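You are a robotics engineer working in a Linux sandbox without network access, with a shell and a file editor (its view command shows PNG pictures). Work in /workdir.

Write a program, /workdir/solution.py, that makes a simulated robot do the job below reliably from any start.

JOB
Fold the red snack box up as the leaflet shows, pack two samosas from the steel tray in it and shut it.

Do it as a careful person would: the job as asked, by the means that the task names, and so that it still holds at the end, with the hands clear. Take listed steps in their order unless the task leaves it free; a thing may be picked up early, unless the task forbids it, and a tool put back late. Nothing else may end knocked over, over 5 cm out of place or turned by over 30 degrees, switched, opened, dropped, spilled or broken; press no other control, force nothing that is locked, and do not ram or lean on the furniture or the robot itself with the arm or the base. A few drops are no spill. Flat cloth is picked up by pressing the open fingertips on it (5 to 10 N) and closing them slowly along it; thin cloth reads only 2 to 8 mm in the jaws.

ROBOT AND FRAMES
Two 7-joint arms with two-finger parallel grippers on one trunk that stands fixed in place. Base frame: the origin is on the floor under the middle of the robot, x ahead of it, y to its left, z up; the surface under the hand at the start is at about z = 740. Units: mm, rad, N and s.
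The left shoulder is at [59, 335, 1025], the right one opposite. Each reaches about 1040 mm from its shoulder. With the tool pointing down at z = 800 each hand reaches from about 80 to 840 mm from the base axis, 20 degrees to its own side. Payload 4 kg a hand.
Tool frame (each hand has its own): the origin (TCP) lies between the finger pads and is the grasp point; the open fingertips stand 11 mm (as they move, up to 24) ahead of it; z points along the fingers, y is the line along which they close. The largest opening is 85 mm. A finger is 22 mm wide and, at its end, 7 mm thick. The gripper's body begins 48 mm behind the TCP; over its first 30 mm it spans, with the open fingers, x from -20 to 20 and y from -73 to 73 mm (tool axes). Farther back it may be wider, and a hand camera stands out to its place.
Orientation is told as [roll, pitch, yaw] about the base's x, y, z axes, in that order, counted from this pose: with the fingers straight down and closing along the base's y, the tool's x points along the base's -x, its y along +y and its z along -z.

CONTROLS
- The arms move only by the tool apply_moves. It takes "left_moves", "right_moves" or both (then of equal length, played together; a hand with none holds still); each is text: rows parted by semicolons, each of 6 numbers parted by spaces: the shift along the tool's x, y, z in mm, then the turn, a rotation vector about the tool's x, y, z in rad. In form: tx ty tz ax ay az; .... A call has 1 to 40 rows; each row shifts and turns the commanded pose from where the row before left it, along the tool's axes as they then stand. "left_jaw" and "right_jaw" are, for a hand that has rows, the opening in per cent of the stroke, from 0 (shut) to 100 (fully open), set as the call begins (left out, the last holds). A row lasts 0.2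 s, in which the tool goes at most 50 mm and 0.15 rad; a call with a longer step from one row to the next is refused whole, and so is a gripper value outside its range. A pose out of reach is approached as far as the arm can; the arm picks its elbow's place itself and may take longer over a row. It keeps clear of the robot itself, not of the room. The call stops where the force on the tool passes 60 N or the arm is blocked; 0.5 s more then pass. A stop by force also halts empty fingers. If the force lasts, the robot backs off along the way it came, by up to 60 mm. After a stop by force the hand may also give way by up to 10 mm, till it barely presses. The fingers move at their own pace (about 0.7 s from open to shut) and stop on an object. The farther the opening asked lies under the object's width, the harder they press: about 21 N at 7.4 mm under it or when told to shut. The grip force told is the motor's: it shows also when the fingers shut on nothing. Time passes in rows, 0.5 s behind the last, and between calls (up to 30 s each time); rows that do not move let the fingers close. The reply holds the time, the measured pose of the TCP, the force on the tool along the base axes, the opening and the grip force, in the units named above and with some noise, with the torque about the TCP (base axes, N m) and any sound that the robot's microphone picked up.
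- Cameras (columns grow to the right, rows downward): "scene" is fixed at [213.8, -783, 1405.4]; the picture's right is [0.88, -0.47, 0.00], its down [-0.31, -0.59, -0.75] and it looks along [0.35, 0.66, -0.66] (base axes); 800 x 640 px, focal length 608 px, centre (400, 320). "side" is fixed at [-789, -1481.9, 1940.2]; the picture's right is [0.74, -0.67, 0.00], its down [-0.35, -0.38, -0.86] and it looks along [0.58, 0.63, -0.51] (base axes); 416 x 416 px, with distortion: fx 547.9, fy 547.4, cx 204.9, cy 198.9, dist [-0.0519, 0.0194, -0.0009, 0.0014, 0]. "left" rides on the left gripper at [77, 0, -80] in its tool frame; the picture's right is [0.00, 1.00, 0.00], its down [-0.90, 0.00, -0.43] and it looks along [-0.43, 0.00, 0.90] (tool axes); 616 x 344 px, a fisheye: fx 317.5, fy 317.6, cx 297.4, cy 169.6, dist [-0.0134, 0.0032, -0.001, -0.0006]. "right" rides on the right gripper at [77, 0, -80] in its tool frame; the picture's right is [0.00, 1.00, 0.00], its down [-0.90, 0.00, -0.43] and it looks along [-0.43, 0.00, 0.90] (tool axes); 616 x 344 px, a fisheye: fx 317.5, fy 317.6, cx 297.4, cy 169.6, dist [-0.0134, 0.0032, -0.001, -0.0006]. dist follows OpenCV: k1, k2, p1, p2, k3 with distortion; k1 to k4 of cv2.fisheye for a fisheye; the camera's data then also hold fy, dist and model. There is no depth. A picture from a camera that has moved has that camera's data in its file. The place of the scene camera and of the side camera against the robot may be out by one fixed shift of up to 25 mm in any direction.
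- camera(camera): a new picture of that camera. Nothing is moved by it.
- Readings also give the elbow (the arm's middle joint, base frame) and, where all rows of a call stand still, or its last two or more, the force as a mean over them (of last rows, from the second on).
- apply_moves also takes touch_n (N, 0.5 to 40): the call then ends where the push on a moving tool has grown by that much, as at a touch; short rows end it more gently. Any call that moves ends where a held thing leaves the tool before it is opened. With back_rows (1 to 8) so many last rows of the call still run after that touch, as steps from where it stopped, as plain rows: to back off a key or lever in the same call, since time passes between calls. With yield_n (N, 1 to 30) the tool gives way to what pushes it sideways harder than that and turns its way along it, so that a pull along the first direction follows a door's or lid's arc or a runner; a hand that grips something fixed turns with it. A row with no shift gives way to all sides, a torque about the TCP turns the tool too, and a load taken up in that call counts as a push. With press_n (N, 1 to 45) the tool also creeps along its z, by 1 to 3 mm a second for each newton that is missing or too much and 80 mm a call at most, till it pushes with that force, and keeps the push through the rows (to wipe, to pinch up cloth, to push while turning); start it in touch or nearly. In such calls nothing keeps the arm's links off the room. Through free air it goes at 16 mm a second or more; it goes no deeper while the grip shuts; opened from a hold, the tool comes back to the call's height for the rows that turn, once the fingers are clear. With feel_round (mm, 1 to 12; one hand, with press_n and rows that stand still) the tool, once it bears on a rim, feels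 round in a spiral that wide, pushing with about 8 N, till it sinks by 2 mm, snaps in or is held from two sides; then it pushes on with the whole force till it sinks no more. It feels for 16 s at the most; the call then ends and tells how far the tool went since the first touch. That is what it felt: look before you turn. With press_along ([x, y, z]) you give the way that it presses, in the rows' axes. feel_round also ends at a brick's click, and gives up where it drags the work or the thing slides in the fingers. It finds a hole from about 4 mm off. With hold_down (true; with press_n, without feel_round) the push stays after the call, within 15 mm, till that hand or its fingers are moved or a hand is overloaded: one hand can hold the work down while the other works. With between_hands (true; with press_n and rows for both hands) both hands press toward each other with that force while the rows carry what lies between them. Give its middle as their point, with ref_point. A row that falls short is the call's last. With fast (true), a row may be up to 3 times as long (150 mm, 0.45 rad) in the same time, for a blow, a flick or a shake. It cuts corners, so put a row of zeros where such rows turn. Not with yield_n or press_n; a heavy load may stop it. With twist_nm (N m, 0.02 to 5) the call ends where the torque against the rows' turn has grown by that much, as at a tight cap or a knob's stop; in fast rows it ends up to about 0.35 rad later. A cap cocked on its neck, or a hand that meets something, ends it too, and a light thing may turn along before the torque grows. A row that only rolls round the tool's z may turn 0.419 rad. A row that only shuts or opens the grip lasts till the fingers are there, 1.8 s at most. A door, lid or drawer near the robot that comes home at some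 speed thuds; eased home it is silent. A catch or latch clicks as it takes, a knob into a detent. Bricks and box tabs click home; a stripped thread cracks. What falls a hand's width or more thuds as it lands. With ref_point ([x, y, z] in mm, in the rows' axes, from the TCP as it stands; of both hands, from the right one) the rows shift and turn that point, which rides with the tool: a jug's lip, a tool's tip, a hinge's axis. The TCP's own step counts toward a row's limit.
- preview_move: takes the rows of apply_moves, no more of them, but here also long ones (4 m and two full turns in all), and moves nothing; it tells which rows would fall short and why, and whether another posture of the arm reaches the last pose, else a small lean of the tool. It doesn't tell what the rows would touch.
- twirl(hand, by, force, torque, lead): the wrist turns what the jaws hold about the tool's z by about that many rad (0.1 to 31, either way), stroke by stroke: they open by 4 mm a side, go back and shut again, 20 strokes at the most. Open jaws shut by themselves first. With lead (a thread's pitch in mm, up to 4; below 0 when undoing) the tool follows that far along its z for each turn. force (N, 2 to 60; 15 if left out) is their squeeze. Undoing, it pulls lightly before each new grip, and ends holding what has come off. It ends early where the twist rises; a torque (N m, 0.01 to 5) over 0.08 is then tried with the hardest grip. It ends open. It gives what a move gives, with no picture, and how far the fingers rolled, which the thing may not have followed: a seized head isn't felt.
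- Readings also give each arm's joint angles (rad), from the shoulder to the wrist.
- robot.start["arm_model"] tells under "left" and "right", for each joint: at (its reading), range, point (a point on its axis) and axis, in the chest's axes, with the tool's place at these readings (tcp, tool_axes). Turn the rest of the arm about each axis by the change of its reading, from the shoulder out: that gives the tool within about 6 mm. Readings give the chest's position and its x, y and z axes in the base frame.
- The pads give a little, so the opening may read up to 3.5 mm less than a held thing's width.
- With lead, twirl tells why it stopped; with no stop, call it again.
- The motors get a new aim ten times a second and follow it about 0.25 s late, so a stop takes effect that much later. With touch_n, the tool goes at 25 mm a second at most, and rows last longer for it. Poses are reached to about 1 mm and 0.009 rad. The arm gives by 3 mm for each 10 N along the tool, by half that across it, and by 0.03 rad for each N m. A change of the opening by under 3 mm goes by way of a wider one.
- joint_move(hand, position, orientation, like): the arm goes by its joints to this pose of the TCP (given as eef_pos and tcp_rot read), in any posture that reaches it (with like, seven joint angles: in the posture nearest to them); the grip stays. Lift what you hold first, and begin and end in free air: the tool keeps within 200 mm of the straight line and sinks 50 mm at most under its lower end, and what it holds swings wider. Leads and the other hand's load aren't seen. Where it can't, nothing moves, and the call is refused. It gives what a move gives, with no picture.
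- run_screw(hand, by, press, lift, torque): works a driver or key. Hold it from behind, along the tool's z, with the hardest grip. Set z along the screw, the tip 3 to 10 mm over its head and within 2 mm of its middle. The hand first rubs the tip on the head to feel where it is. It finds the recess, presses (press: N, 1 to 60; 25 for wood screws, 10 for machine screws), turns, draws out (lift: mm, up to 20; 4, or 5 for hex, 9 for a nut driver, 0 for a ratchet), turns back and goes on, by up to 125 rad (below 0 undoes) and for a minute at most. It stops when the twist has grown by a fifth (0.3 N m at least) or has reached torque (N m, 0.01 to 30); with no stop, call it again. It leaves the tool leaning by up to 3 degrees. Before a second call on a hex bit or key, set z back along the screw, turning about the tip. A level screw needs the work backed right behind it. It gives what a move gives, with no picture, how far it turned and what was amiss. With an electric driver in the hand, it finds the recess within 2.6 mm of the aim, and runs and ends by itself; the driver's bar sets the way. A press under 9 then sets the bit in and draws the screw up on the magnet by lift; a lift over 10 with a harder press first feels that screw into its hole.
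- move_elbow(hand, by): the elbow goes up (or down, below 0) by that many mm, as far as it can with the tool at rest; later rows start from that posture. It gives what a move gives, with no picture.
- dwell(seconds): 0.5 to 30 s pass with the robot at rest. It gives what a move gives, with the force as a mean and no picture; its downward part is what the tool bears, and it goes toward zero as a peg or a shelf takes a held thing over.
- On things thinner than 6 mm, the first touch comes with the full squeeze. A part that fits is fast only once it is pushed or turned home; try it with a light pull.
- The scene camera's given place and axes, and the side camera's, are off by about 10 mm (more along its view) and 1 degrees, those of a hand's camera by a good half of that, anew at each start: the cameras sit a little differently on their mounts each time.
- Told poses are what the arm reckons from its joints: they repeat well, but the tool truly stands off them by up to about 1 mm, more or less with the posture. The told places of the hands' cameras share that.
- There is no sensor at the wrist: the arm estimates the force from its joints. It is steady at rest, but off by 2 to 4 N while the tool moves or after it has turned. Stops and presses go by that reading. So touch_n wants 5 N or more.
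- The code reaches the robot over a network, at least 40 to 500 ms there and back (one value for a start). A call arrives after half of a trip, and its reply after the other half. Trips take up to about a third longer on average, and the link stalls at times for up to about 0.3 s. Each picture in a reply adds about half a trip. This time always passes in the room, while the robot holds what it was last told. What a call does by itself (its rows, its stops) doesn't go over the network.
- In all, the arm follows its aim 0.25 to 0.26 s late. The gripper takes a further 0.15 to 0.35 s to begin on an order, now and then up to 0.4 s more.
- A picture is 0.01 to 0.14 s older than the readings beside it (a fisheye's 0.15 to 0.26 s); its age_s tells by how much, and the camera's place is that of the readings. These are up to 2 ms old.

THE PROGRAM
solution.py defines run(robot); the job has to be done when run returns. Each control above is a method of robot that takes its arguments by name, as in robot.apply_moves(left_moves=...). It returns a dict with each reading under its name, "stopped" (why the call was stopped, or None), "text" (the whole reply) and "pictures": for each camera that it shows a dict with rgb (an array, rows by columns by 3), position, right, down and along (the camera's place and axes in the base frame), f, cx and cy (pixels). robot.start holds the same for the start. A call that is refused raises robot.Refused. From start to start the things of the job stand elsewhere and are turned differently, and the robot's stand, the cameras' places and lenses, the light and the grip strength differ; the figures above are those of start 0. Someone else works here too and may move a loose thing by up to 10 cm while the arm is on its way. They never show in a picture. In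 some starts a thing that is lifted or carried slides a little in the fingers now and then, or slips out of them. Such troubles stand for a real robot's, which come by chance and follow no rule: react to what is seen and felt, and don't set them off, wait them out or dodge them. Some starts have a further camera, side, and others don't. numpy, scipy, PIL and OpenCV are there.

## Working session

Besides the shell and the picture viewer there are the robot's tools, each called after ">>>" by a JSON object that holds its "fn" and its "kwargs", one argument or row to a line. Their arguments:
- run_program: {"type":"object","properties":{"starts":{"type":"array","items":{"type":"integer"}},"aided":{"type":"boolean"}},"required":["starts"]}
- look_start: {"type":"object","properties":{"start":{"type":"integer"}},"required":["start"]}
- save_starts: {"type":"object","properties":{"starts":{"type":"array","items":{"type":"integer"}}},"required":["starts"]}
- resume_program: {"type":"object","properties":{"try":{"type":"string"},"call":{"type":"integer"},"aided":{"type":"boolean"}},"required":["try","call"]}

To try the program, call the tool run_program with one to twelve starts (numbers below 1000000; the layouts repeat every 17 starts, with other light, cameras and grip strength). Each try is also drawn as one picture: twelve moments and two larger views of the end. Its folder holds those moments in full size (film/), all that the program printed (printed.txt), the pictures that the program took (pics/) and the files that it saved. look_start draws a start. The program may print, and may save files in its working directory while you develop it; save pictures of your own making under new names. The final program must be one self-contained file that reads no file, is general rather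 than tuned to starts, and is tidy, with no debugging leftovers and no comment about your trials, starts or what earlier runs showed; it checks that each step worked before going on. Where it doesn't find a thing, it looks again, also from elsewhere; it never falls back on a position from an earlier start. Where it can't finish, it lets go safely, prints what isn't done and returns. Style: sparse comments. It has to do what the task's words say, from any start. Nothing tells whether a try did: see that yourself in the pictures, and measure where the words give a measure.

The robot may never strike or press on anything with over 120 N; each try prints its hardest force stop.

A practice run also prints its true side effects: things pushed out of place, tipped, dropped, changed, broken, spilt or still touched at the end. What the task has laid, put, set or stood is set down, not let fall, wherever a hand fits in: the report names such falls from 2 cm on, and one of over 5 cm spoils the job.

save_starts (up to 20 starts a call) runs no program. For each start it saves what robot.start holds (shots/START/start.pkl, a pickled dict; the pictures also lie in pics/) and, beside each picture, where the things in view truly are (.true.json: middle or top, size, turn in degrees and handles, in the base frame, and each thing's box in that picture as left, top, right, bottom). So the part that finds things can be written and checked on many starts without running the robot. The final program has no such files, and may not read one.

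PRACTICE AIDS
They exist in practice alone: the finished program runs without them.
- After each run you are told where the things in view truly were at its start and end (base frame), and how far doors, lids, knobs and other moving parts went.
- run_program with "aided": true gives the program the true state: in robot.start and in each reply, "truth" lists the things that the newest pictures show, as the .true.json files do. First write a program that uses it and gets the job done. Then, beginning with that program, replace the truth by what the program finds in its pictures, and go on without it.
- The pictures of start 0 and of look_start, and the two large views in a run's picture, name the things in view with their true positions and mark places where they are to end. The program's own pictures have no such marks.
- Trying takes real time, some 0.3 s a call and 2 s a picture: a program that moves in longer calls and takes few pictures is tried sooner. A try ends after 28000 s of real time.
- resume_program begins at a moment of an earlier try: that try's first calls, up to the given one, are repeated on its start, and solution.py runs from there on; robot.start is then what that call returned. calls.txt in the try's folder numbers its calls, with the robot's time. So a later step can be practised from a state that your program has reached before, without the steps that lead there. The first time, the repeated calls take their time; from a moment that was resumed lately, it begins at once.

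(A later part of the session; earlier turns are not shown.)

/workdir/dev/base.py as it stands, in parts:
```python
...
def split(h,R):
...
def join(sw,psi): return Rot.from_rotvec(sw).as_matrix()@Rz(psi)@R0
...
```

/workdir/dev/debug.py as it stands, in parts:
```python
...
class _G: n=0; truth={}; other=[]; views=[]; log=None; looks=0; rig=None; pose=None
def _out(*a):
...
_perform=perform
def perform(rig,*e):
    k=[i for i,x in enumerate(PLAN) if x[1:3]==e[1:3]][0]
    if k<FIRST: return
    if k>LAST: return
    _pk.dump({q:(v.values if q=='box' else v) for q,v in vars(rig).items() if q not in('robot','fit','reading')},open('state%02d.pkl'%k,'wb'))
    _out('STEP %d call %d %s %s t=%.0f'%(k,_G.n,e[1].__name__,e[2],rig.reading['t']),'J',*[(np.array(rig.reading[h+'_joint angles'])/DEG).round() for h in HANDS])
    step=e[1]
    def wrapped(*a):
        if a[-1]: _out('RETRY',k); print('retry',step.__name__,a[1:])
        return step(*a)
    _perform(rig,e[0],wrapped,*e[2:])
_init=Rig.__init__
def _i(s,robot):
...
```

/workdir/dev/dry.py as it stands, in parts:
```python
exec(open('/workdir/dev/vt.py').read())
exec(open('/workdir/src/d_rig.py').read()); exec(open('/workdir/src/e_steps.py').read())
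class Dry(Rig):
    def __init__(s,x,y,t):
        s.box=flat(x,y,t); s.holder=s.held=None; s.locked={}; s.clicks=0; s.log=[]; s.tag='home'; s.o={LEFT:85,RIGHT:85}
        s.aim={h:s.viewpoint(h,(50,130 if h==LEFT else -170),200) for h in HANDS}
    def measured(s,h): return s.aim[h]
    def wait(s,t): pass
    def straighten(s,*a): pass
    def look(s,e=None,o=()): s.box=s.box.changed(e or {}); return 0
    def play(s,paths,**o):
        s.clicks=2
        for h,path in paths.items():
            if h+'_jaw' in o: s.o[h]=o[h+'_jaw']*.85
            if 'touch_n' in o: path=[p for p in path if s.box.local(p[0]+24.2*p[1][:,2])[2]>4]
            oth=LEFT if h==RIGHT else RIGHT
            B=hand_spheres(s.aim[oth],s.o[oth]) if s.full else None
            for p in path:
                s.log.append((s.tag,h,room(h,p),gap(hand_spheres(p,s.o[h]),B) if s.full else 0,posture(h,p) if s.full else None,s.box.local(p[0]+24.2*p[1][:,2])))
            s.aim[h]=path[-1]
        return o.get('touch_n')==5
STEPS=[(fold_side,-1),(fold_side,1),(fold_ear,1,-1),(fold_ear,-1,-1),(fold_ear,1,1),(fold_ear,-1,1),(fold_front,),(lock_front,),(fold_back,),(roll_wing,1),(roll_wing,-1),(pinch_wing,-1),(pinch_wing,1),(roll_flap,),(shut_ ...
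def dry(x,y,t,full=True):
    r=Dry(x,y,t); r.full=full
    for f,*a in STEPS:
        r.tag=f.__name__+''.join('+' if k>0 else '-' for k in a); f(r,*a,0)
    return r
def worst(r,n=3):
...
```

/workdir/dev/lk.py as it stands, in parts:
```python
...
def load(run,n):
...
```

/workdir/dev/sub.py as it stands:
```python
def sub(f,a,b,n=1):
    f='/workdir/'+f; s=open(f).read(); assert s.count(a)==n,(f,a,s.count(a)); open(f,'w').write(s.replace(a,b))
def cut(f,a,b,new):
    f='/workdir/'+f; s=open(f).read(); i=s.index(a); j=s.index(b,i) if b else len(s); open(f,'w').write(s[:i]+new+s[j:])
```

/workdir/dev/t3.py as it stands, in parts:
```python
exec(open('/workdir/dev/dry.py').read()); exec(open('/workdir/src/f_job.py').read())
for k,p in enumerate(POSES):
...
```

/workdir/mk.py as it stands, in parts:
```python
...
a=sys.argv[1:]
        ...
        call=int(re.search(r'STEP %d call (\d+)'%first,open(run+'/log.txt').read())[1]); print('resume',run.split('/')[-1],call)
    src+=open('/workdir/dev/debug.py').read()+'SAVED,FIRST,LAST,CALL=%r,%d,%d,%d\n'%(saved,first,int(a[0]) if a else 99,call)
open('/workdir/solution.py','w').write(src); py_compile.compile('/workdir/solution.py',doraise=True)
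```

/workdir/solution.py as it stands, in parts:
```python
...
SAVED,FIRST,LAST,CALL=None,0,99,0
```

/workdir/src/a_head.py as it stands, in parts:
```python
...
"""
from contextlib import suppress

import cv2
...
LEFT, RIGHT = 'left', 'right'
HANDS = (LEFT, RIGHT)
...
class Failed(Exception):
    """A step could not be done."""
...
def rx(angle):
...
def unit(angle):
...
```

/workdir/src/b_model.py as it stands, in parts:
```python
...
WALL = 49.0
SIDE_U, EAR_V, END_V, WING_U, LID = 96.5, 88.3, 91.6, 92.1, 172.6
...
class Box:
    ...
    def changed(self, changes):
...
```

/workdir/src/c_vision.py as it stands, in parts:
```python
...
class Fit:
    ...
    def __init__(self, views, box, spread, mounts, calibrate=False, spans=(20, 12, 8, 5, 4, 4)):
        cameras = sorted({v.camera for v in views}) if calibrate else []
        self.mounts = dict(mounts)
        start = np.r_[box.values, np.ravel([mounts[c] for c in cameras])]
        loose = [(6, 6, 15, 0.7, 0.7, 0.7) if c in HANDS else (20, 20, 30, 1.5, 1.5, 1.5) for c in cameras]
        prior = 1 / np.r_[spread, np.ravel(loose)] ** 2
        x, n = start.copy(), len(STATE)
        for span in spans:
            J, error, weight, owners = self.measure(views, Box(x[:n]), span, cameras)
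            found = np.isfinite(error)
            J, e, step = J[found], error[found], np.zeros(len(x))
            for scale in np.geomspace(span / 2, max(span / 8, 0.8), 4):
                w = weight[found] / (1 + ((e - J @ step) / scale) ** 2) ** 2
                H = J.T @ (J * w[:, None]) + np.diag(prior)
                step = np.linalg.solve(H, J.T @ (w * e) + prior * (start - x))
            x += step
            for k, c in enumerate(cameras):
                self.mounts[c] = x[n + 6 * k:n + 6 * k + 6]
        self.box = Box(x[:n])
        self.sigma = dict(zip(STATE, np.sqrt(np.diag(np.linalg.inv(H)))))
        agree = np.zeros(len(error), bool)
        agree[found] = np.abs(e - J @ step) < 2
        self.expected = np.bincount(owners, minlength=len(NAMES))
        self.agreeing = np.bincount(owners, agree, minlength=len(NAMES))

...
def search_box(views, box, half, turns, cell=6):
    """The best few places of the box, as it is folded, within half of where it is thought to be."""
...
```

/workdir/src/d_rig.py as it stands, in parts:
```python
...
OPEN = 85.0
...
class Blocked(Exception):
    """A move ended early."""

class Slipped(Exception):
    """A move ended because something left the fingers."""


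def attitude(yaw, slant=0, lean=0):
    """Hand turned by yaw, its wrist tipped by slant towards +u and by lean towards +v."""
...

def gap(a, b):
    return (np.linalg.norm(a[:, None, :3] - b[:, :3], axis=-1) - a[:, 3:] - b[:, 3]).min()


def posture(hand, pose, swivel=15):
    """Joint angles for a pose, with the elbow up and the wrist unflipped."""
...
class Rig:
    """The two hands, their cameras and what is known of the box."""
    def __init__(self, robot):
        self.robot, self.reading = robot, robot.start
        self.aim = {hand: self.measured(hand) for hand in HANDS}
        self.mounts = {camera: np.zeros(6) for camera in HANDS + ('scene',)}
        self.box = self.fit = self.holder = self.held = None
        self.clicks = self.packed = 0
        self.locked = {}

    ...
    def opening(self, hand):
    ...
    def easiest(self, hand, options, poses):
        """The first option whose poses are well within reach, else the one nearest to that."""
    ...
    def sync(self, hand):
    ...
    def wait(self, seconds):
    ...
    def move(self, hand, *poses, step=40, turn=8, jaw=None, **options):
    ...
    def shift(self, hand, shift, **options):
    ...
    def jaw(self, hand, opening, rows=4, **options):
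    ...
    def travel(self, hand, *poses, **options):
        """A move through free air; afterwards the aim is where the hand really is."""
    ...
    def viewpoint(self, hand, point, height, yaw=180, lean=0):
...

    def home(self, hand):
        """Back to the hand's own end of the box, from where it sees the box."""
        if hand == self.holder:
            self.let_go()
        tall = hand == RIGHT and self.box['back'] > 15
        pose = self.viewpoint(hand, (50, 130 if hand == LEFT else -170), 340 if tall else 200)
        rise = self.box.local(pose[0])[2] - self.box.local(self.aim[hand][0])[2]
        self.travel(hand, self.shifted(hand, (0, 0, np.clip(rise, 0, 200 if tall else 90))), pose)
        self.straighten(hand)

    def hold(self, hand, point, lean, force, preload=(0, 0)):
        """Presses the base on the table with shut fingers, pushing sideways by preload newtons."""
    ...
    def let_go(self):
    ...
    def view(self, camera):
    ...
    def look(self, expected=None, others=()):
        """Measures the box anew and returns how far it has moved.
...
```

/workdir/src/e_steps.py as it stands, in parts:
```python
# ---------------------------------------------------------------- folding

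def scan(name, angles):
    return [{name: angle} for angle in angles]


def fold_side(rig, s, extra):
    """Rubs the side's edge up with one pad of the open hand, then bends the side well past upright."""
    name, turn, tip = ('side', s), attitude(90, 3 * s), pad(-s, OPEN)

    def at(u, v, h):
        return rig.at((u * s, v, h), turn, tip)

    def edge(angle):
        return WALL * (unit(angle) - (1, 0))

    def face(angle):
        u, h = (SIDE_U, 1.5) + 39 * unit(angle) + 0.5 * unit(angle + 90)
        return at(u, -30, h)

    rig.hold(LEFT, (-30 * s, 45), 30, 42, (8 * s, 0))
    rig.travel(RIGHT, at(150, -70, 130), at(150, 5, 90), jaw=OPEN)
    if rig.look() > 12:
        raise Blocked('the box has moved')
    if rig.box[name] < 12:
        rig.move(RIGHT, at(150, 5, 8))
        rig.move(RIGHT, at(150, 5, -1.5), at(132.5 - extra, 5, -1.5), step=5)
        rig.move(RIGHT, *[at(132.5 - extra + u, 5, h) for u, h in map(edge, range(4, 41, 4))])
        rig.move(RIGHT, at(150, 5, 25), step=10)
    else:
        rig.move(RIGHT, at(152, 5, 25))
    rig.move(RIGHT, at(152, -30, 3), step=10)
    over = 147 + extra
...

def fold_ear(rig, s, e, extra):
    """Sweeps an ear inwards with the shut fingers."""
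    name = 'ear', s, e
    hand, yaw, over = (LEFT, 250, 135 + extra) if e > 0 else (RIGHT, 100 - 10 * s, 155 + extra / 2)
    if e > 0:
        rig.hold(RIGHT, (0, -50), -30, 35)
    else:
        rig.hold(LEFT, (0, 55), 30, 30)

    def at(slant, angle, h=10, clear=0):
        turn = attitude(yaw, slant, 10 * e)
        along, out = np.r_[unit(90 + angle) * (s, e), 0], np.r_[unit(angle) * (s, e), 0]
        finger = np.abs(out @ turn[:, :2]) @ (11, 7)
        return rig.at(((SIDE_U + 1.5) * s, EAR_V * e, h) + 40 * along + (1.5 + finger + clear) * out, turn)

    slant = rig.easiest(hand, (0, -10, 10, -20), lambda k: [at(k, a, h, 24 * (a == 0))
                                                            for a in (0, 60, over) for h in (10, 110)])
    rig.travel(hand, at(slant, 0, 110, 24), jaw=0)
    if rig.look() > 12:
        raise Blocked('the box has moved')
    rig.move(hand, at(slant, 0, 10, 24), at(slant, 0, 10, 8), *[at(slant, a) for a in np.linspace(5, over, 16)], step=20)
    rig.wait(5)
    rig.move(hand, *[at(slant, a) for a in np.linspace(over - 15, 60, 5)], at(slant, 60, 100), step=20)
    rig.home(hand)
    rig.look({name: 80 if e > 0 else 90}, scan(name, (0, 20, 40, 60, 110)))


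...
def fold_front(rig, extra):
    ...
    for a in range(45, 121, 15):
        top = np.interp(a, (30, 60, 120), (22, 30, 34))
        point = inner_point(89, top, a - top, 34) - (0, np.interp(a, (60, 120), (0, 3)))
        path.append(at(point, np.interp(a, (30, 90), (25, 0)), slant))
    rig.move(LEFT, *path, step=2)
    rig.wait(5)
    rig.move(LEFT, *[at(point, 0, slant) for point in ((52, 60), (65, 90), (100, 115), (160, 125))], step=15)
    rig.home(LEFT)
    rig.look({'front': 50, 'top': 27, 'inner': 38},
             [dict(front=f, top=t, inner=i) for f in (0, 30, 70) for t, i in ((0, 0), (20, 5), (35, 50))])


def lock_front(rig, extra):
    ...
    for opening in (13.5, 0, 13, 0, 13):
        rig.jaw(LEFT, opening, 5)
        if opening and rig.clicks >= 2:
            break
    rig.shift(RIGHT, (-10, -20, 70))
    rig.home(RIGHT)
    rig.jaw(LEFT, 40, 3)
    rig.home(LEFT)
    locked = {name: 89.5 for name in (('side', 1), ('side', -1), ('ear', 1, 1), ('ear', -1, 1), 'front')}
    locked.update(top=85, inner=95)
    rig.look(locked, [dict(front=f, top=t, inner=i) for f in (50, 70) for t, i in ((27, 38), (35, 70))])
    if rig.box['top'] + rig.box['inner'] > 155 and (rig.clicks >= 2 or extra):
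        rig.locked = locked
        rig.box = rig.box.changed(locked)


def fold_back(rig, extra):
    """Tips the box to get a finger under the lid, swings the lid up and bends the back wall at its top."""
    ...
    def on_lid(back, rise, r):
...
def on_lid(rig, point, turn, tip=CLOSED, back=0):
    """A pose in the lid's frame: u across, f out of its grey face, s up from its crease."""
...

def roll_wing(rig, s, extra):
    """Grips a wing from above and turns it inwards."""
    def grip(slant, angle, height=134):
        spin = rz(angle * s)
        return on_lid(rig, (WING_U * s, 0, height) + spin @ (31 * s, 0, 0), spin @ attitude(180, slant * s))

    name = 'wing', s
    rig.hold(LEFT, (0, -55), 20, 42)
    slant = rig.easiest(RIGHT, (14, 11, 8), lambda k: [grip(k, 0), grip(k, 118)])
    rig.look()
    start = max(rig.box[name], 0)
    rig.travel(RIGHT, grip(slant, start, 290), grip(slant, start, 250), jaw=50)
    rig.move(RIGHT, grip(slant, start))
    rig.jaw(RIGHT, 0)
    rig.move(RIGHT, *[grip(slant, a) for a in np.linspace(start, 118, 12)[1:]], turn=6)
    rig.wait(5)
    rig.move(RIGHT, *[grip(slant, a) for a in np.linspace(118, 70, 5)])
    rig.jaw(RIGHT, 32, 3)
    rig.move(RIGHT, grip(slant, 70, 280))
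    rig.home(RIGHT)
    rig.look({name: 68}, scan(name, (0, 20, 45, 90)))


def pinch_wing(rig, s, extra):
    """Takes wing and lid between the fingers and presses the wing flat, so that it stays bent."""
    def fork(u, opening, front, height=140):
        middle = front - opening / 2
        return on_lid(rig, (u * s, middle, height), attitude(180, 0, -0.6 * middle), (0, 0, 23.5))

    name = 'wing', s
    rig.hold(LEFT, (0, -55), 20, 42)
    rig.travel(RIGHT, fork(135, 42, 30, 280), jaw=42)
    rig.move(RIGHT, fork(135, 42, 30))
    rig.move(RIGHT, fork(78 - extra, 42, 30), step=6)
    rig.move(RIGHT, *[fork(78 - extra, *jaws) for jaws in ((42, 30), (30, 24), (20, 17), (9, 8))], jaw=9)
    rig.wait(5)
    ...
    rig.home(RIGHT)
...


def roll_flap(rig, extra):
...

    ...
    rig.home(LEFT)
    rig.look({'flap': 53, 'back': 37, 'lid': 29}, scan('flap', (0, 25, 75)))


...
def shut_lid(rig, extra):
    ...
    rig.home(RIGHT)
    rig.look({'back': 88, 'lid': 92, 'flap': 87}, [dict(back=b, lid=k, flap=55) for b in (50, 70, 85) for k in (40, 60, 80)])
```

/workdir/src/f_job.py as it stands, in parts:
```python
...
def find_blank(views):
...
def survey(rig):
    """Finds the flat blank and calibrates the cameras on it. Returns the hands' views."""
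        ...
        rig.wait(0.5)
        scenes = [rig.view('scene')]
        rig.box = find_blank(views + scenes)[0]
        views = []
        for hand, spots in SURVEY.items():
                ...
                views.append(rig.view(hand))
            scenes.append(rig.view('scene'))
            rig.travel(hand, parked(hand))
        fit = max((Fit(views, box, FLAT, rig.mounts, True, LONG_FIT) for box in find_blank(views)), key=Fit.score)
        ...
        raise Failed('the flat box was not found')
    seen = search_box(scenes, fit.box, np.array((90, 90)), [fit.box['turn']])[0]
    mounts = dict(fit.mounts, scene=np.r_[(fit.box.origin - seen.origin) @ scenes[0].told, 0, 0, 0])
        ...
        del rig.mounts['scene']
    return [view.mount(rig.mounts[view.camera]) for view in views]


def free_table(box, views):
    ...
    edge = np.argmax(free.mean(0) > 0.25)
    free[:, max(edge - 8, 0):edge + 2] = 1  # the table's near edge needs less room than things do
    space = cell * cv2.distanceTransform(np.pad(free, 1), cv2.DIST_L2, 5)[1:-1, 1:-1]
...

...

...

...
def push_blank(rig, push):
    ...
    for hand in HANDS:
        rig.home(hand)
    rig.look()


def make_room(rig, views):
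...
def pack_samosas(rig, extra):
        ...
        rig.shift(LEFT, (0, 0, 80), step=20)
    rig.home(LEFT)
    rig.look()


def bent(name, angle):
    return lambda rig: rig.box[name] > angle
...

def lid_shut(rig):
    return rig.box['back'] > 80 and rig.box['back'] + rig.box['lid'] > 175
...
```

```bash
cd /workdir && grep -v '^  #' runs/056_start14/log.txt | cut -c1-230; grep -n "def fold_back" -A48 runs/056_start14/*.py 2>/dev/null | head -70; ls runs/056_start14 | head -30
```

```text
LOOK #32 survey [412.2 -46.2   1.9] err[ 1.2 -0.6  0.1] 
{'left': array([-2.8,  2.3, -0.9, -0.2,  0.2,  0.9]), 'right': array([-2.2, -7.3, 18.2,  0.1,  0. , -0.1]), 'scene': array([10.1, 12.2,  7.1, -0.6,  0.4, -0.5])}
PLACE [442.2 -46.2  -4.1]
LOOK #38  err[ 1.1 -0.4  0.1]  sup 0.98/483
LOOK #50  err[ 0.9 -0.3 -0. ]  sup 0.98/686
LOOK #56  err[ 0.9 -0.4 -0.1]  sup 0.98/484
LOOK #68  err[ 0.7 -0.5  0.1]  sup 0.98/677
STEP 0 call 70 fold_side (-1,) t=121 J [  2.  37. -49.  88.  30.  68. -56.] [  8.  23. -10.  99.   5.  59. -19.]
LOOK #79  err[ 0.1 -0.6  0.2]  sup 0.97/428
LOOK #93 * err[ 0.1 -0.5  0.1] Sn=82 sup 0.96/543
STEP 1 call 93 fold_side (1,) t=161 J [ -6.  55. -43. 113.  33.   9. -51.] [  7.  23. -12.  99.   5.  59. -20.]
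LOOK #103  err[ 0.3 -0.4  0.1] Sn=82 sup 0.89/336
LOOK #117 * err[ 1.  -0.4 -0.1] Sf=81 Sn=82 sup 0.95/461
STEP 2 call 117 fold_ear (1, -1) t=204 J [ -1.  51. -38. 122.  29.   0. -51.] [  9.  23.  -9.  98.   4.  59. -17.]
LOOK #127  err[ 0.8 -0.3 -0. ] Sf=81 Sn=82 sup 0.82/344
LOOK #135 * err[ 0.8 -0.3 -0.1] Sf=75 Sn=82 Ebf=91 sup 0.94/503
STEP 3 call 135 fold_ear (-1, -1) t=236 J [ -5.  53. -41. 117.  27.   6. -46.] [ 11.  23.  -6.  98.   2.  59. -17.]
LOOK #140  err[ 0.4 -0.  -0. ] Sf=75 Sn=81 Ebf=92(90) sup 0.92/407
LOOK #148 * err[ 0.7 -0.3  0. ] Sf=75 Sn=79 Ebf=92 Ebn=89 sup 0.95/550
STEP 4 call 148 fold_ear (1, 1) t=260 J [ -5.  53. -41. 117.  27.   6. -46.] [ 15.  23.  -1.  99.   0.  59. -15.]
LOOK #159  err[ 0.6 -0.6 -0. ] Sf=76 Sn=79 Ebf=93(90) Ebn=90 sup 0.82/333
LOOK #167 * err[ 1.2 -0.7  0. ] Sf=79 Sn=79 Eff=80 Ebf=92(90) Ebn=91 sup 0.89/419
STEP 5 call 167 fold_ear (-1, 1) t=295 J [  5.  36. -43.  88.  26.  67. -54.] [-13.  49. -32. 121. -36.  12.  28.]
LOOK #172  err[ 1.  -0.9  0.1] Sf=80 Sn=79 Eff=78 Ebf=93(90) Ebn=91(88) sup 0.91/384
LOOK #180 * err[ 1.2 -0.5 -0.2] Sf=80 Sn=81 Eff=80 Efn=81(78) Ebf=93(90) Ebn=92(88) sup 0.90/417
STEP 6 call 180 fold_front () t=318 J [  4.  36. -45.  88.  27.  68. -54.] [-13.  49. -32. 121. -36.  12.  28.]
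LOOK #185  err[ 0.8 -0.3  0. ] Sf=79 Sn=81 Eff=80 Efn=77 Ebf=93(90) Ebn=92(88) sup 0.92/414
LOOK #199 * err[0.8 0.6 0. ] Sf=82 Sn=82 Eff=78 Efn=77(82) Ebf=91 Ebn=91(88) F=51 T=35(22) I=24(37) sup 0.86/380
STEP 7 call 199 lock_front () t=361 J [  3.  36. -46.  87.  28.  68. -55.] [-13.  49. -32. 121. -36.  12.  28.]
LOOK #227 * err[ 0.2 -0.3  0. ] Sf=89 Sn=89 Eff=90 Efn=90 Ebf=91 Ebn=90 F=82(90) T=83 I=99 sup 0.93/750
RETRY 7
LOOK #261 * err[ 0.3 -0.5  0.1] Sf=90 Sn=90 Eff=90 Efn=90 Ebf=91 Ebn=90 F=89 T=87(93) I=97(86) sup 0.96/743
STEP 8 call 261 fold_back () t=487 J [ 35.  28.   6.  90.  -4.  62. -28.] [ -7.  26. -32.  98.  15.  61. -29.]
LOOK #285 * err[ 1.3 -0.5 -0.1] Sf=90 Sn=90 Eff=90 Efn=90 Ebf=92(89) Ebn=88 F=118(89) T=89 I=98(89) B=28 Lid=37 sup 0.84/343
RETRY 8
LOOK #295 * err[-0.2  0.8  0.1] Sf=89 Sn=91 Eff=90 Efn=90 Ebf=91 Ebn=88 F=120(89) T=89 I=98(89) B=47 Lid=40 sup 0.81/283
STEP 9 call 295 roll_wing (1,) t=558 J [ 19.  48. -23. 108. -26.  12.  -8.] [-11.  21. -38.  80.  12.  84. -26.]
LOOK #304  err[-0.4  0.7  0.3] Sf=89 Sn=92 Eff=90 Efn=90 Ebf=91 Ebn=88 F=120(89) T=89 I=98(89) B=46 Lid=40 sup 0.79/277
LOOK #317 * err[0.8 0.4 0. ] Sf=90 Sn=90 Eff=90 Efn=90 Ebf=91 Ebn=87 F=120(89) T=89 I=98(89) B=48 Lid=38 Wf=70 sup 0.85/273
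STEP 10 call 317 roll_wing (-1,) t=597 J [ 33.  47. -12. 101. -22.  19. -20.] [-10.  21. -37.  80.  12.  84. -26.]
LOOK #321  err[ 0.9  0.5 -0.1] Sf=90 Sn=90 Eff=90 Efn=90 Ebf=91 Ebn=87 F=120(89) T=89 I=98(89) B=48 Lid=38 Wf=71 sup 0.85/271
LOOK #334 * err[0.6 0.4 0. ] Sf=90 Sn=91 Eff=90 Efn=90 Ebf=92 Ebn=87 F=120(89) T=89 I=98(89) B=48 Lid=35 Wf=69 Wn=71 sup 0.87/272
STEP 11 call 334 pinch_wing (-1,) t=628 J [ 33.  47. -12. 101. -22.  19. -20.] [-20.  27. -57.  78.  22.  87. -34.]
LOOK #346 * err[ 0.4 -0.7 -0.4] Sf=90 Sn=91 Eff=90 Efn=90 Ebf=92(90) Ebn=88 F=120(89) T=88 I=96(89) B=48 Lid=36 Wf=68 Wn=93 sup 0.80/246
STEP 12 call 346 pinch_wing (1,) t=651 J [ 32.  47. -12. 100. -22.  19. -20.] [-20.  26. -56.  78.  21.  87. -33.]
LOOK #358 * err[ 0.7  0.6 -0.2] Sf=89 Sn=91 Eff=90 Efn=90 Ebf=92(90) Ebn=88 F=120(89) T=88 I=97(89) B=43 Lid=40 Wf=95 Wn=91 sup 0.85/286
STEP 13 call 358 roll_flap () t=672 J [ 32.  47. -12. 101. -22.  19. -20.] [-19.  27. -55.  77.  22.  87. -32.]
LOOK #367  err[ 0.9  1.1 -0.3] Sf=90 Sn=90 Eff=90 Efn=90 Ebf=92(90) Ebn=87 F=121(90) T=88 I=97(89) B=43 Lid=41 Wf=95 Wn=91 sup 0.77/317
LOOK #382 * err[ 0.1 -0.3  0. ] Sf=88 Sn=90 Eff=90 Efn=90 Ebf=93(90) Ebn=88 F=120(89) T=89 I=97(89) B=36 Lid=42 Wf=96 Wn=93 Tk=51 sup 0.73/489
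STEP 14 call 382 pack_samosas () t=712 J [ 31.  29.   1.  89.  -0.  63. -32.] [-10.  21. -37.  79.  13.  84. -25.]
SAMOSAS #385 [] true [(array([453.8, 278.5, 753. ]), 82.0, 0), (array([488. , 372.6, 753. ]), 2.0, 0)]
SAMOSAS #388 [(array([486.2, 370.5]), np.int64(0)), (array([456.2, 280.5]), np.int64(80))] true [(array([453.8, 278.5, 753. ]), 82.0, 0), (array([488. , 372.6, 753. ]), 2.0, 0)]
SAMOSAS #391 [(array([488.2, 371.5]), np.int64(0))] true [(array([453.8, 278.5, 753. ]), 82.0, 0), (array([488. , 372.6, 753. ]), 2.0, 0)]
SAMOSAS #403 [(array([464.4, -56.9]), np.int64(90))] true [(array([464.4, -57.6, 752. ]), 91.0, 0), (array([453.8, 278.5, 753. ]), 82.0, 0)]
SAMOSAS #406 [(array([453.7, 280.5]), np.int64(80)), (array([463.7, -59.5]), np.int64(90))] true [(array([464.4, -57.6, 752. ]), 91.0, 0), (array([453.8, 278.5, 753. ]), 82.0, 0)]
SAMOSAS #409 [(array([454.7, 279.5]), np.int64(80))] true [(array([464.4, -57.6, 752. ]), 91.0, 0), (array([453.8, 278.5, 753. ]), 82.0, 0)]
SAMOSAS #421 [(array([386.4, -61.4]), np.int64(90)), (array([464.4, -56.9]), np.int64(90))] true [(array([464.4, -57.6, 752. ]), 91.0, 0), (array([386.3, -63.6, 752. ]), 92.0, 0)]
LOOK #426  err[ 0.1 -0.2  0. ] Sf=89 Sn=90 Eff=90 Efn=90 Ebf=93(90) Ebn=88 F=120(89) T=89 I=98(89) B=36 Lid=42 Wf=96 Wn=93 Tk=51 sup 0.72/491
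STEP 15 call 426 shut_lid () t=779 J [ 42.  29.  17.  89. -10.  63. -24.] [-10.  21. -37.  79.  13.  84. -25.]
LOOK #435 * err[ 0.3 -0.5 -0.1] Sf=87(90) Sn=92 Eff=90 Efn=90 Ebf=93(89) Ebn=88 F=120(89) T=89 I=98(89) B=86(84) Lid=63(66) Wf=96 Wn=93 Tk=54 sup 0.81/276
LOOK #449 * err[-0.4  1.6 -0. ] Sf=89 Sn=92 Eff=90 Efn=90 Ebf=93(90) Ebn=88 F=121(89) T=89 I=97(90) B=87 Lid=91 Wf=95 Wn=93 Tk=88 sup 0.72/320
END 449 {'Ebf': 89.5, 'Sf': 90.4, 'B': 87.4, 'Wf': 94.5, 'Lid': 92.9, 'Eff': 89.6, 'Ebn': 89.4, 'F': 89.4, 'I': 89.9, 'Sn': 90.2, 'T': 89.3, 'Tk': 86.8, 'Wn': 91.1, 'Efn': 89.6}
797:def fold_back(rig, extra):
798-    """Tips the box to get a finger under the lid, swings the lid up and bends the back wall at its top."""
799-    def at(point, slant):
800-        return rig.at((0, *point), attitude(90, slant, -35), (-11, 0, 24.2))
801-
802-    def on_lid(back, rise, r):
803-        return (-END_V, -1.5) + WALL * unit(180 - back) + r * unit(180 - rise)
804-
805-    def on_wall(back, r=43):
806-        return (-END_V, 1.5) + r * unit(180 - back) + 1.5 * unit(270 - back)
807-
808-    slant = rig.easiest(RIGHT, (0, 10, -10, 20, -20, -30), lambda k: [at((-375, 18), k), at((-100, 30), k)])
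809-    if rig.box['back'] + rig.box['lid'] < 20:
810-        grip_slant = rig.easiest(LEFT, (0, -10, -20), lambda k: [rig.at((0, EAR_V, 22), attitude(180, k, -9))])
811-
812-        def tipped(angle, h=22):
813-            return rig.at((0, 93, 0) + rx(-angle) @ (0, EAR_V - 93, h), attitude(180, grip_slant, angle))
814-
815-        rig.travel(LEFT, tipped(0, 90), jaw=40)
816-        rig.travel(RIGHT, at((-375, 90), slant), jaw=0)
817-        rig.move(LEFT, tipped(0))
818-        rig.jaw(LEFT, 3.4)
819-        rig.move(LEFT, *map(tipped, (3, 6, 9 + extra / 2)))
820-        rig.move(RIGHT, at((-375, 18), slant), at((-334, 18), slant), step=20)
821-        rig.move(LEFT, *map(tipped, (6, 3, 0)))
822-        rig.jaw(LEFT, 34, 3)
823-        rig.shift(LEFT, (0, 0, 70))
824-        rig.hold(LEFT, (0, -15), 25, 35)
825-        rig.move(RIGHT, *[at(on_lid(8, rise, 193), slant) for rise in (15, 30, 45, 60, 70, 80)])
826-        rig.move(RIGHT, at(on_lid(8, 80, 30), slant), at(on_lid(8, 82, 14), slant))
827-    else:
828-        rig.hold(LEFT, (0, -15), 25, 35)
829-        rig.travel(RIGHT, at((-380, 280), slant), at((-380, 30), slant), at(on_lid(8, 20, 30), slant), jaw=0)
830-    rig.move(RIGHT, *[at(on_lid(back, 90, 14), slant) for back in (15, 25, 35, 45)],
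831-             *[at(point, slant) for point in (on_wall(55, 55), on_wall(65, 45), on_wall(80), on_wall(95))], step=20)
832-    rig.wait(5)
833-    rig.move(RIGHT, *[at(on_wall(back), slant) for back in (75, 60, 45, 35)], at((-260, 50), slant))
834-    rig.move(RIGHT, at((-300, 200), slant), rig.at((50, -280, 320), attitude(140, 0, -15)))
835-    rig.box = rig.box.changed({'back': 44})
836-    rig.home(RIGHT)
837-    rig.look({'back': 44, 'lid': 32}, [dict(back=b, lid=k) for b in (0, 20, 35, 55) for k in (0, 20, 35, 50)])
838-
839-
840-def on_lid(rig, point, turn, tip=CLOSED, back=0):
841-    """A pose in the lid's frame: u across, f out of its grey face, s up from its crease."""
842-    wall, lid = rig.box['back'] - back / 2, rig.box['lid'] - back / 2
843-    frame = rx(90 - wall - lid)
844-    crease = np.r_[0, (-END_V, 1.5) + WALL * unit(180 - wall)]
845-    return rig.at(crease + frame @ point, frame @ turn, tip)
calls.txt
film
film.png
log.txt
look032.pkl
look038.pkl
look050.pkl
look056.pkl
look068.pkl
look079.pkl
look093.pkl
look103.pkl
look117.pkl
look127.pkl
look135.pkl
look140.pkl
look148.pkl
look159.pkl
look167.pkl
look172.pkl
look180.pkl
look185.pkl
look199.pkl
look227.pkl
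look261.pkl
look285.pkl
look295.pkl
look304.pkl
look317.pkl
look321.pkl
```

```bash
cd /workdir && cat > /tmp/e1.py <<'EOF'
exec(open('/workdir/dev/sub.py').read())
E='src/e_steps.py'; D='src/d_rig.py'; F='src/f_job.py'; C='src/c_vision.py'
sub('src/a_head.py','from contextlib import suppress\n','from collections import namedtuple\nfrom contextlib import suppress\nfrom functools import partial\n')
# vision
sub(C,"""        loose = [(6, 6, 15, 0.7, 0.7, 0.7) if c in HANDS else (20, 20, 30, 1.5, 1.5, 1.5) for c in cameras]
        prior = 1 / np.r_[spread, np.ravel(loose)] ** 2
""","""        prior = 1 / np.r_[spread, (6, 6, 15, 0.7, 0.7, 0.7) * len(cameras)] ** 2
""")
# rig
sub(D,"""def gap(a, b):
    return (np.linalg.norm(a[:, None, :3] - b[:, :3], axis=-1) - a[:, 3:] - b[:, 3]).min()


""","")
sub(D,"self.clicks = self.packed = 0","self.clicks = self.packed = self.tries = 0")
cut(D,"    def home(self, hand):","        rise =",'''    def home(self, hand, side=1):
        """Back to the hand's own end of the box, from where it sees the far or the near side."""
        if hand == self.holder:
            self.let_go()
        tall = hand == RIGHT and self.box['back'] > 15
        pose = self.viewpoint(hand, (50 if side > 0 else -90, 160 if hand == LEFT else -170), 340 if tall else 220)
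''')
# steps
cut(E,"def scan(name","def fold_side","")
sub(E,"def fold_side(rig, s, extra):","def fold_side(rig, extra, s):")
sub(E,"def fold_ear(rig, s, e, extra):","def fold_ear(rig, extra, s, e):")
sub(E,"def roll_wing(rig, s, extra):","def roll_wing(rig, extra, s):")
sub(E,"def pinch_wing(rig, s, extra):","def pinch_wing(rig, extra, s):")
sub(E,"""    rig.home(RIGHT)
    rig.look({name: 82}, scan(name, (0, 20, 40, 60, 105)))
""","""    rig.home(RIGHT, s)
""")
sub(E,"""    rig.home(hand)
    rig.look({name: 80 if e > 0 else 90}, scan(name, (0, 20, 40, 60, 110)))
""","""    rig.home(hand, s)
""")
sub(E,"""    name = 'ear', s, e
""","")
sub(E,"""    rig.look({'front': 50, 'top': 27, 'inner': 38},
             [dict(front=f, top=t, inner=i) for f in (0, 30, 70) for t, i in ((0, 0), (20, 5), (35, 50))])
""","")
cut(E,"    locked = {name: 89.5","\n\ndef fold_back","")
cut(E,"def fold_back","def on_lid(rig",'''def fold_back(rig, extra):
    """Tips the box to get a finger under the lid, swings the lid up and pushes the back wall upright."""
    def at(point, slant):
        return rig.at((0, *point), attitude(90, slant, -35), (-11, 0, 24.2))

    def under_lid(rise, r):
        return at((-END_V, -1.5) + WALL * unit(172) + r * unit(180 - rise), slant)

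    def behind_wall(angle):
        return at((-END_V, 1.5) + 60 * unit(180 - angle), slant)

    def tipped(angle, h=22):
        return rig.at((0, 93, 0) + rx(-angle) @ (0, EAR_V - 93, h), attitude(180, grip_slant, angle))

    rig.locked = LOCKED
    slant = rig.easiest(RIGHT, (0, 10, -10, 20, -20, -30), lambda k: [at((-375, 18), k), at((-90, 60), k)])
    grip_slant = rig.easiest(LEFT, (0, -10, -20), lambda k: [rig.at((0, EAR_V, 22), attitude(180, k, -9))])
    if rig.box['back'] + rig.box['lid'] < 12:
        rig.travel(LEFT, tipped(0, 90), jaw=40)
        rig.travel(RIGHT, at((-375, 90), slant), jaw=0)
        rig.confirm()
        rig.move(LEFT, tipped(0))
        rig.jaw(LEFT, 3.4)
        rig.move(LEFT, *map(tipped, (3, 6, 9 + extra / 2)))
        rig.move(RIGHT, at((-375, 18), slant), at((-334, 18), slant), step=20)
        rig.move(LEFT, *map(tipped, (6, 3, 0)))
        rig.jaw(LEFT, 34, 3)
        rig.shift(LEFT, (0, 0, 70))
        rig.hold(LEFT, (0, -12), 25, 35)
    else:
        rig.hold(LEFT, (0, -12), 25, 35)
        rig.travel(RIGHT, at((-410, 280), slant), at((-385, 18), slant), at((-334, 18), slant), jaw=0)
    rig.box = rig.box.changed({'back': 44, 'lid': 30})
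    rig.move(RIGHT, *[under_lid(rise, 193) for rise in (15, 30, 45, 60, 70, 80)])
    rig.wait(2)
    rig.move(RIGHT, under_lid(80, 30))
    rig.move(RIGHT, *map(behind_wall, np.linspace(38, 97 + extra, 9)), step=10)
    rig.wait(5)
    rig.move(RIGHT, *map(behind_wall, (85, 70, 55, 40)), at((-260, 50), slant))
    rig.move(RIGHT, at((-300, 200), slant), rig.at((50, -280, 320), attitude(140, 0, -15)))
    rig.home(RIGHT)


''')
sub(E,"""    rig.home(RIGHT)
    rig.look({name: 68}, scan(name, (0, 20, 45, 90)))
""","""    rig.home(RIGHT, s)
""")
sub(E,"""    rig.home(RIGHT)
    rig.look({name: 99}, scan(name, (68, 85, 115)))
""","""    rig.home(RIGHT, s)
""")
sub(E,"""    name = 'wing', s
    rig.hold(LEFT, (0, -55), 20, 42)
    rig.travel(RIGHT, fork""","""    rig.hold(LEFT, (0, -55), 20, 42)
    rig.travel(RIGHT, fork""")
sub(E,"""    name = 'wing', s
""","")
sub(E,"start = max(rig.box[name], 0)","start = max(rig.box['wing', s], 0)")
sub(E,"(20, 17), (9, 8))], jaw=9)","(20, 17), (7.5, 6.5))], jaw=7.5)")
sub(E,"""    rig.look({'flap': 53, 'back': 37, 'lid': 29}, scan('flap', (0, 25, 75)))
""","")
cut(E,"    rig.look({'back': 88, 'lid': 92",None,"")
sub(E,"""    if rig.look() > 12:
        raise Blocked('the box has moved')
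""","""    rig.confirm()
""",3)
sub(E,"# ---------------------------------------------------------------- folding\n\n","""# ---------------------------------------------------------------- folding

LOCKED = {('side', 1): 89.5, ('side', -1): 89.5, ('ear', 1, 1): 89.5, ('ear', -1, 1): 89.5,
          'front': 89.5, 'top': 85, 'inner': 95}


""")
s=open('/workdir/'+D).read()
s+='''
    def confirm(self):
        """Looks again just before the work, which is begun anew if the box lies elsewhere."""
        if self.look() > 12:
            raise Moved()
'''
open('/workdir/'+D,'w').write(s)
sub(D,'''class Slipped(''','''class Moved(Exception):
    """The box is no longer where it was."""


class Slipped(''')
# job
cut(F,"    seen = search_box(scenes","    return [view.mount","    rig.box, rig.mounts = fit.box, fit.mounts\n")
sub(F,"""        scenes = [rig.view('scene')]
        rig.box = find_blank(views + scenes)[0]
""","""        rig.box = find_blank(views + [rig.view('scene')])[0]
""")
sub(F,"            scenes.append(rig.view('scene'))\n","")
sub(F,"max(edge - 8, 0)","max(edge - 4, 0)")
sub(F,"""    rig.home(LEFT)
    rig.look()


def bent""","""    rig.home(LEFT)


def bent""")
cut(F,"def lid_shut",None,'''def front_locked(rig):
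    """Seen folded down, and both tabs were heard or it has been pressed home twice."""
    return rig.box['top'] + rig.box['inner'] > 155 and (rig.clicks >= 2 or rig.tries > 1)


def lid_shut(rig):
    return rig.box['back'] > 80 and rig.box['back'] + rig.box['lid'] > 175


# Expected are the angles that the step should leave, others what else may come of it.
Step = namedtuple('Step', 'name act done expected others')


def crease(name, act, panel, least, expected, others):
    return Step(name, act, bent(panel, least), {panel: expected}, [{panel: angle} for angle in others])


def plan():
    sides, ends = {1: 'far', -1: 'near'}, {1: 'front', -1: 'back'}
    fronts = [dict(front=f, top=t, inner=i) for f in (0, 30, 50, 70) for t, i in ((0, 0), (20, 5), (27, 38), (35, 70))]
    for s in (-1, 1):
        yield crease(f'raise the {sides[s]} side', partial(fold_side, s=s), ('side', s), 72, 82, (0, 20, 40, 60, 105))
    for e, least, expected in ((-1, 82, 90), (1, 70, 80)):
        for s in (1, -1):
            yield crease(f'turn the {sides[s]} {ends[e]} ear in', partial(fold_ear, s=s, e=e), ('ear', s, e),
                         least, expected, (0, 20, 40, 60, 110))
    yield Step('roll the front wall', fold_front, front_rolled, dict(front=50, top=27, inner=38), fronts)
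    yield Step('lock the front wall', lock_front, front_locked, LOCKED, fronts[8:])
    yield Step('raise the back wall', fold_back, bent('back', 33), dict(back=45, lid=30),
               [dict(back=b, lid=k) for b in (0, 20, 35, 55) for k in (0, 20, 35, 50, 70)])
    for s in (1, -1):
        yield crease(f'bend the {sides[s]} wing', partial(roll_wing, s=s), ('wing', s), 52, 68, (0, 20, 45, 90))
    for s in (-1, 1):
        yield crease(f'crease the {sides[s]} wing', partial(pinch_wing, s=s), ('wing', s), 82, 96, (68, 82, 115))
    yield Step('bend the flap', roll_flap, bent('flap', 40), dict(back=37, lid=33, flap=53),
               [dict(flap=angle) for angle in (0, 25, 75)])
    yield Step('pack two samosas', pack_samosas, lambda rig: rig.packed >= 2, {}, [])
    yield Step('shut the lid', shut_lid, lid_shut, dict(back=88, lid=92, flap=87),
               [dict(back=b, lid=k, flap=55) for b in (50, 70, 85) for k in (40, 60, 80)])


def retreat(rig):
    """Lets go of everything and takes both hands clear."""
    for hand in sorted(HANDS, key=lambda h: h == rig.holder):
        if hand != rig.holder:
            rig.sync(hand)
            rig.jaw(hand, min(OPEN, rig.opening(hand) + 20))
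            rig.move(hand, (rig.aim[hand][0] - 50 * rig.aim[hand][1][:, 2], rig.aim[hand][1]), step=10)
        rig.home(hand)


def perform(rig, step):
    """Tries the step, each time a little harder, till the pictures show it done."""
    rig.tries = 0
    for _ in range(5):
        if step.done(rig) or rig.tries == 3:
            break
        try:
            step.act(rig, 3 * rig.tries)
        except Moved:
            retreat(rig)
            rig.look()
            continue
        except Blocked:
            retreat(rig)
        rig.tries += 1
        rig.look(step.expected, step.others)
    if not step.done(rig):
        raise Failed('could not ' + step.name)


def run(robot):
    rig = Rig(robot)
    steps = list(plan())
    try:
        make_room(rig, survey(rig))
        while steps:
            perform(rig, steps[0])
            steps.pop(0)
        print('The box is folded, holds two samosas and is shut.')
    except (Failed, Blocked, robot.Refused) as trouble:
        if rig.box is not None:
            with suppress(Blocked, robot.Refused):
                retreat(rig)
        print('Stopped: %s. Not done: %s.' % (trouble, ', '.join(step.name for step in steps)))
''')
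# debug
cut('dev/debug.py',"def perform(rig,*e):","_init=Rig",'''def perform(rig,e):
    k=[x.name for x in plan()].index(e.name)
    if k<FIRST: return
    if k>LAST: return
    _pk.dump({q:(v.values if q=='box' else v) for q,v in vars(rig).items() if q not in('robot','fit','reading')},open('state%02d.pkl'%k,'wb'))
    _out('STEP %d call %d %s t=%.0f'%(k,_G.n,e.name,rig.reading['t']))
    def wrapped(*a):
        if a[-1]: _out('RETRY',k); print('retry',e.name,a[1:])
        return e.act(*a)
    _perform(rig,e._replace(act=wrapped))
''')
s=open('/workdir/dev/dry.py').read()
s=s.replace("class Dry","def gap(a, b):\n    return (np.linalg.norm(a[:, None, :3] - b[:, :3], axis=-1) - a[:, 3:] - b[:, 3]).min()\nexec(open('/workdir/src/f_job.py').read())\nclass Dry")
s=s.replace("""    for f,*a in STEPS:
        r.tag=f.__name__+''.join('+' if k>0 else '-' for k in a); f(r,*a,0)
""","""    for st in plan():
        if 'samosas' in st.name: continue
        r.tag=st.name.replace('the ','').replace(' ','_')+'.'; st.act(r,0); r.look(st.expected)
""")
open('/workdir/dev/dry.py','w').write(s)
EOF
python3 /tmp/e1.py && ./mk.py && cat dev/t3.py; cat dev/t2.py; nproc; python3 - <<'EOF'
import json,glob
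for f in sorted(glob.glob('/workdir/shots/*/pics/*scene.json'))[:20]:
    j=json.load(open(f)); print(f.split('/')[3], j.get('model'), j.get('dist'), j['position'])
EOF
```

```text
exec(open('/workdir/dev/dry.py').read()); exec(open('/workdir/src/f_job.py').read())
for k,p in enumerate(POSES):
    r=Dry(*p[:3]); r.full=True; push=best_push(r.box,lambda q:np.full(len(q),50.))
    r.aim={h:parked(h) for h in HANDS}
    if push.any(): r.tag='push'; push_blank(r,push)
    print(k,p[:3].round(),push,r.box.values[:3].round(),worst(r),'gap %d'%min([l[3] for l in r.log],default=0))
exec(open('/workdir/dev/dry.py').read())
for y in (-40,-165,-250,-325):
  for x,t in ((420,-2),(440,-6),(455,-12),(480,-6),(495,-5),(520,-10)): print(x,y,t,worst(dry(x,y,t,False),5))
2
0 None None [213.8, -783.0, 1405.4]
1 None None [28.9, 423.5, 1529.0]
10 None None [338.3, -633.1, 1550.6]
11 None None [336.8, -817.6, 1459.6]
12 None None [103.1, 287.9, 1613.3]
13 None None [820.0, 483.2, 1420.6]
14 None None [317.9, -745.6, 1340.2]
15 None None [296.9, -918.2, 1337.3]
16 None None [62.8, 351.1, 1603.3]
2 None None [333.0, -714.6, 1479.8]
3 None None [388.2, -739.8, 1426.1]
4 None None [56.6, 500.0, 1454.9]
5 None None [6.9, -1153.8, 1583.6]
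6 None None [594.7, 456.7, 1509.8]
7 None None [121.2, -1052.1, 1506.8]
8 None None [-4.1, -781.5, 1453.0]
9 None None [151.6, -1081.9, 1673.1]
```

```bash
cd /workdir && cat > dev/t8.py <<'EOF'
exec(open('/workdir/dev/dry.py').read())
for p in ((442,-46,-4),(446,-165,-8),(455,-256,-10),(480,-325,-12),(515,-150,-10),(400,-100,2)):
    r=dry(*p,True); G={}
    for l in r.log: G[l[0]]=min(G.get(l[0],999),l[3])
    print(p,worst(r,6),'| gaps',' '.join('%s %d'%kv for kv in G.items() if kv[1]<5))
EOF
python3 dev/t8.py
```

```text
(442, -46, -4)  | gaps lock_front_wall. -6
(446, -165, -8)  | gaps lock_front_wall. -17
(455, -256, -10)  | gaps lock_front_wall. -24
(480, -325, -12) bend_far_wing.R -29 bend_flap.L -11 bend_far_wing.L -7 raise_back_wall.L -2 | gaps lock_front_wall. -44
(515, -150, -10) bend_far_wing.R -10 | gaps lock_front_wall. -6
(400, -100, 2)  | gaps lock_front_wall. -17
```

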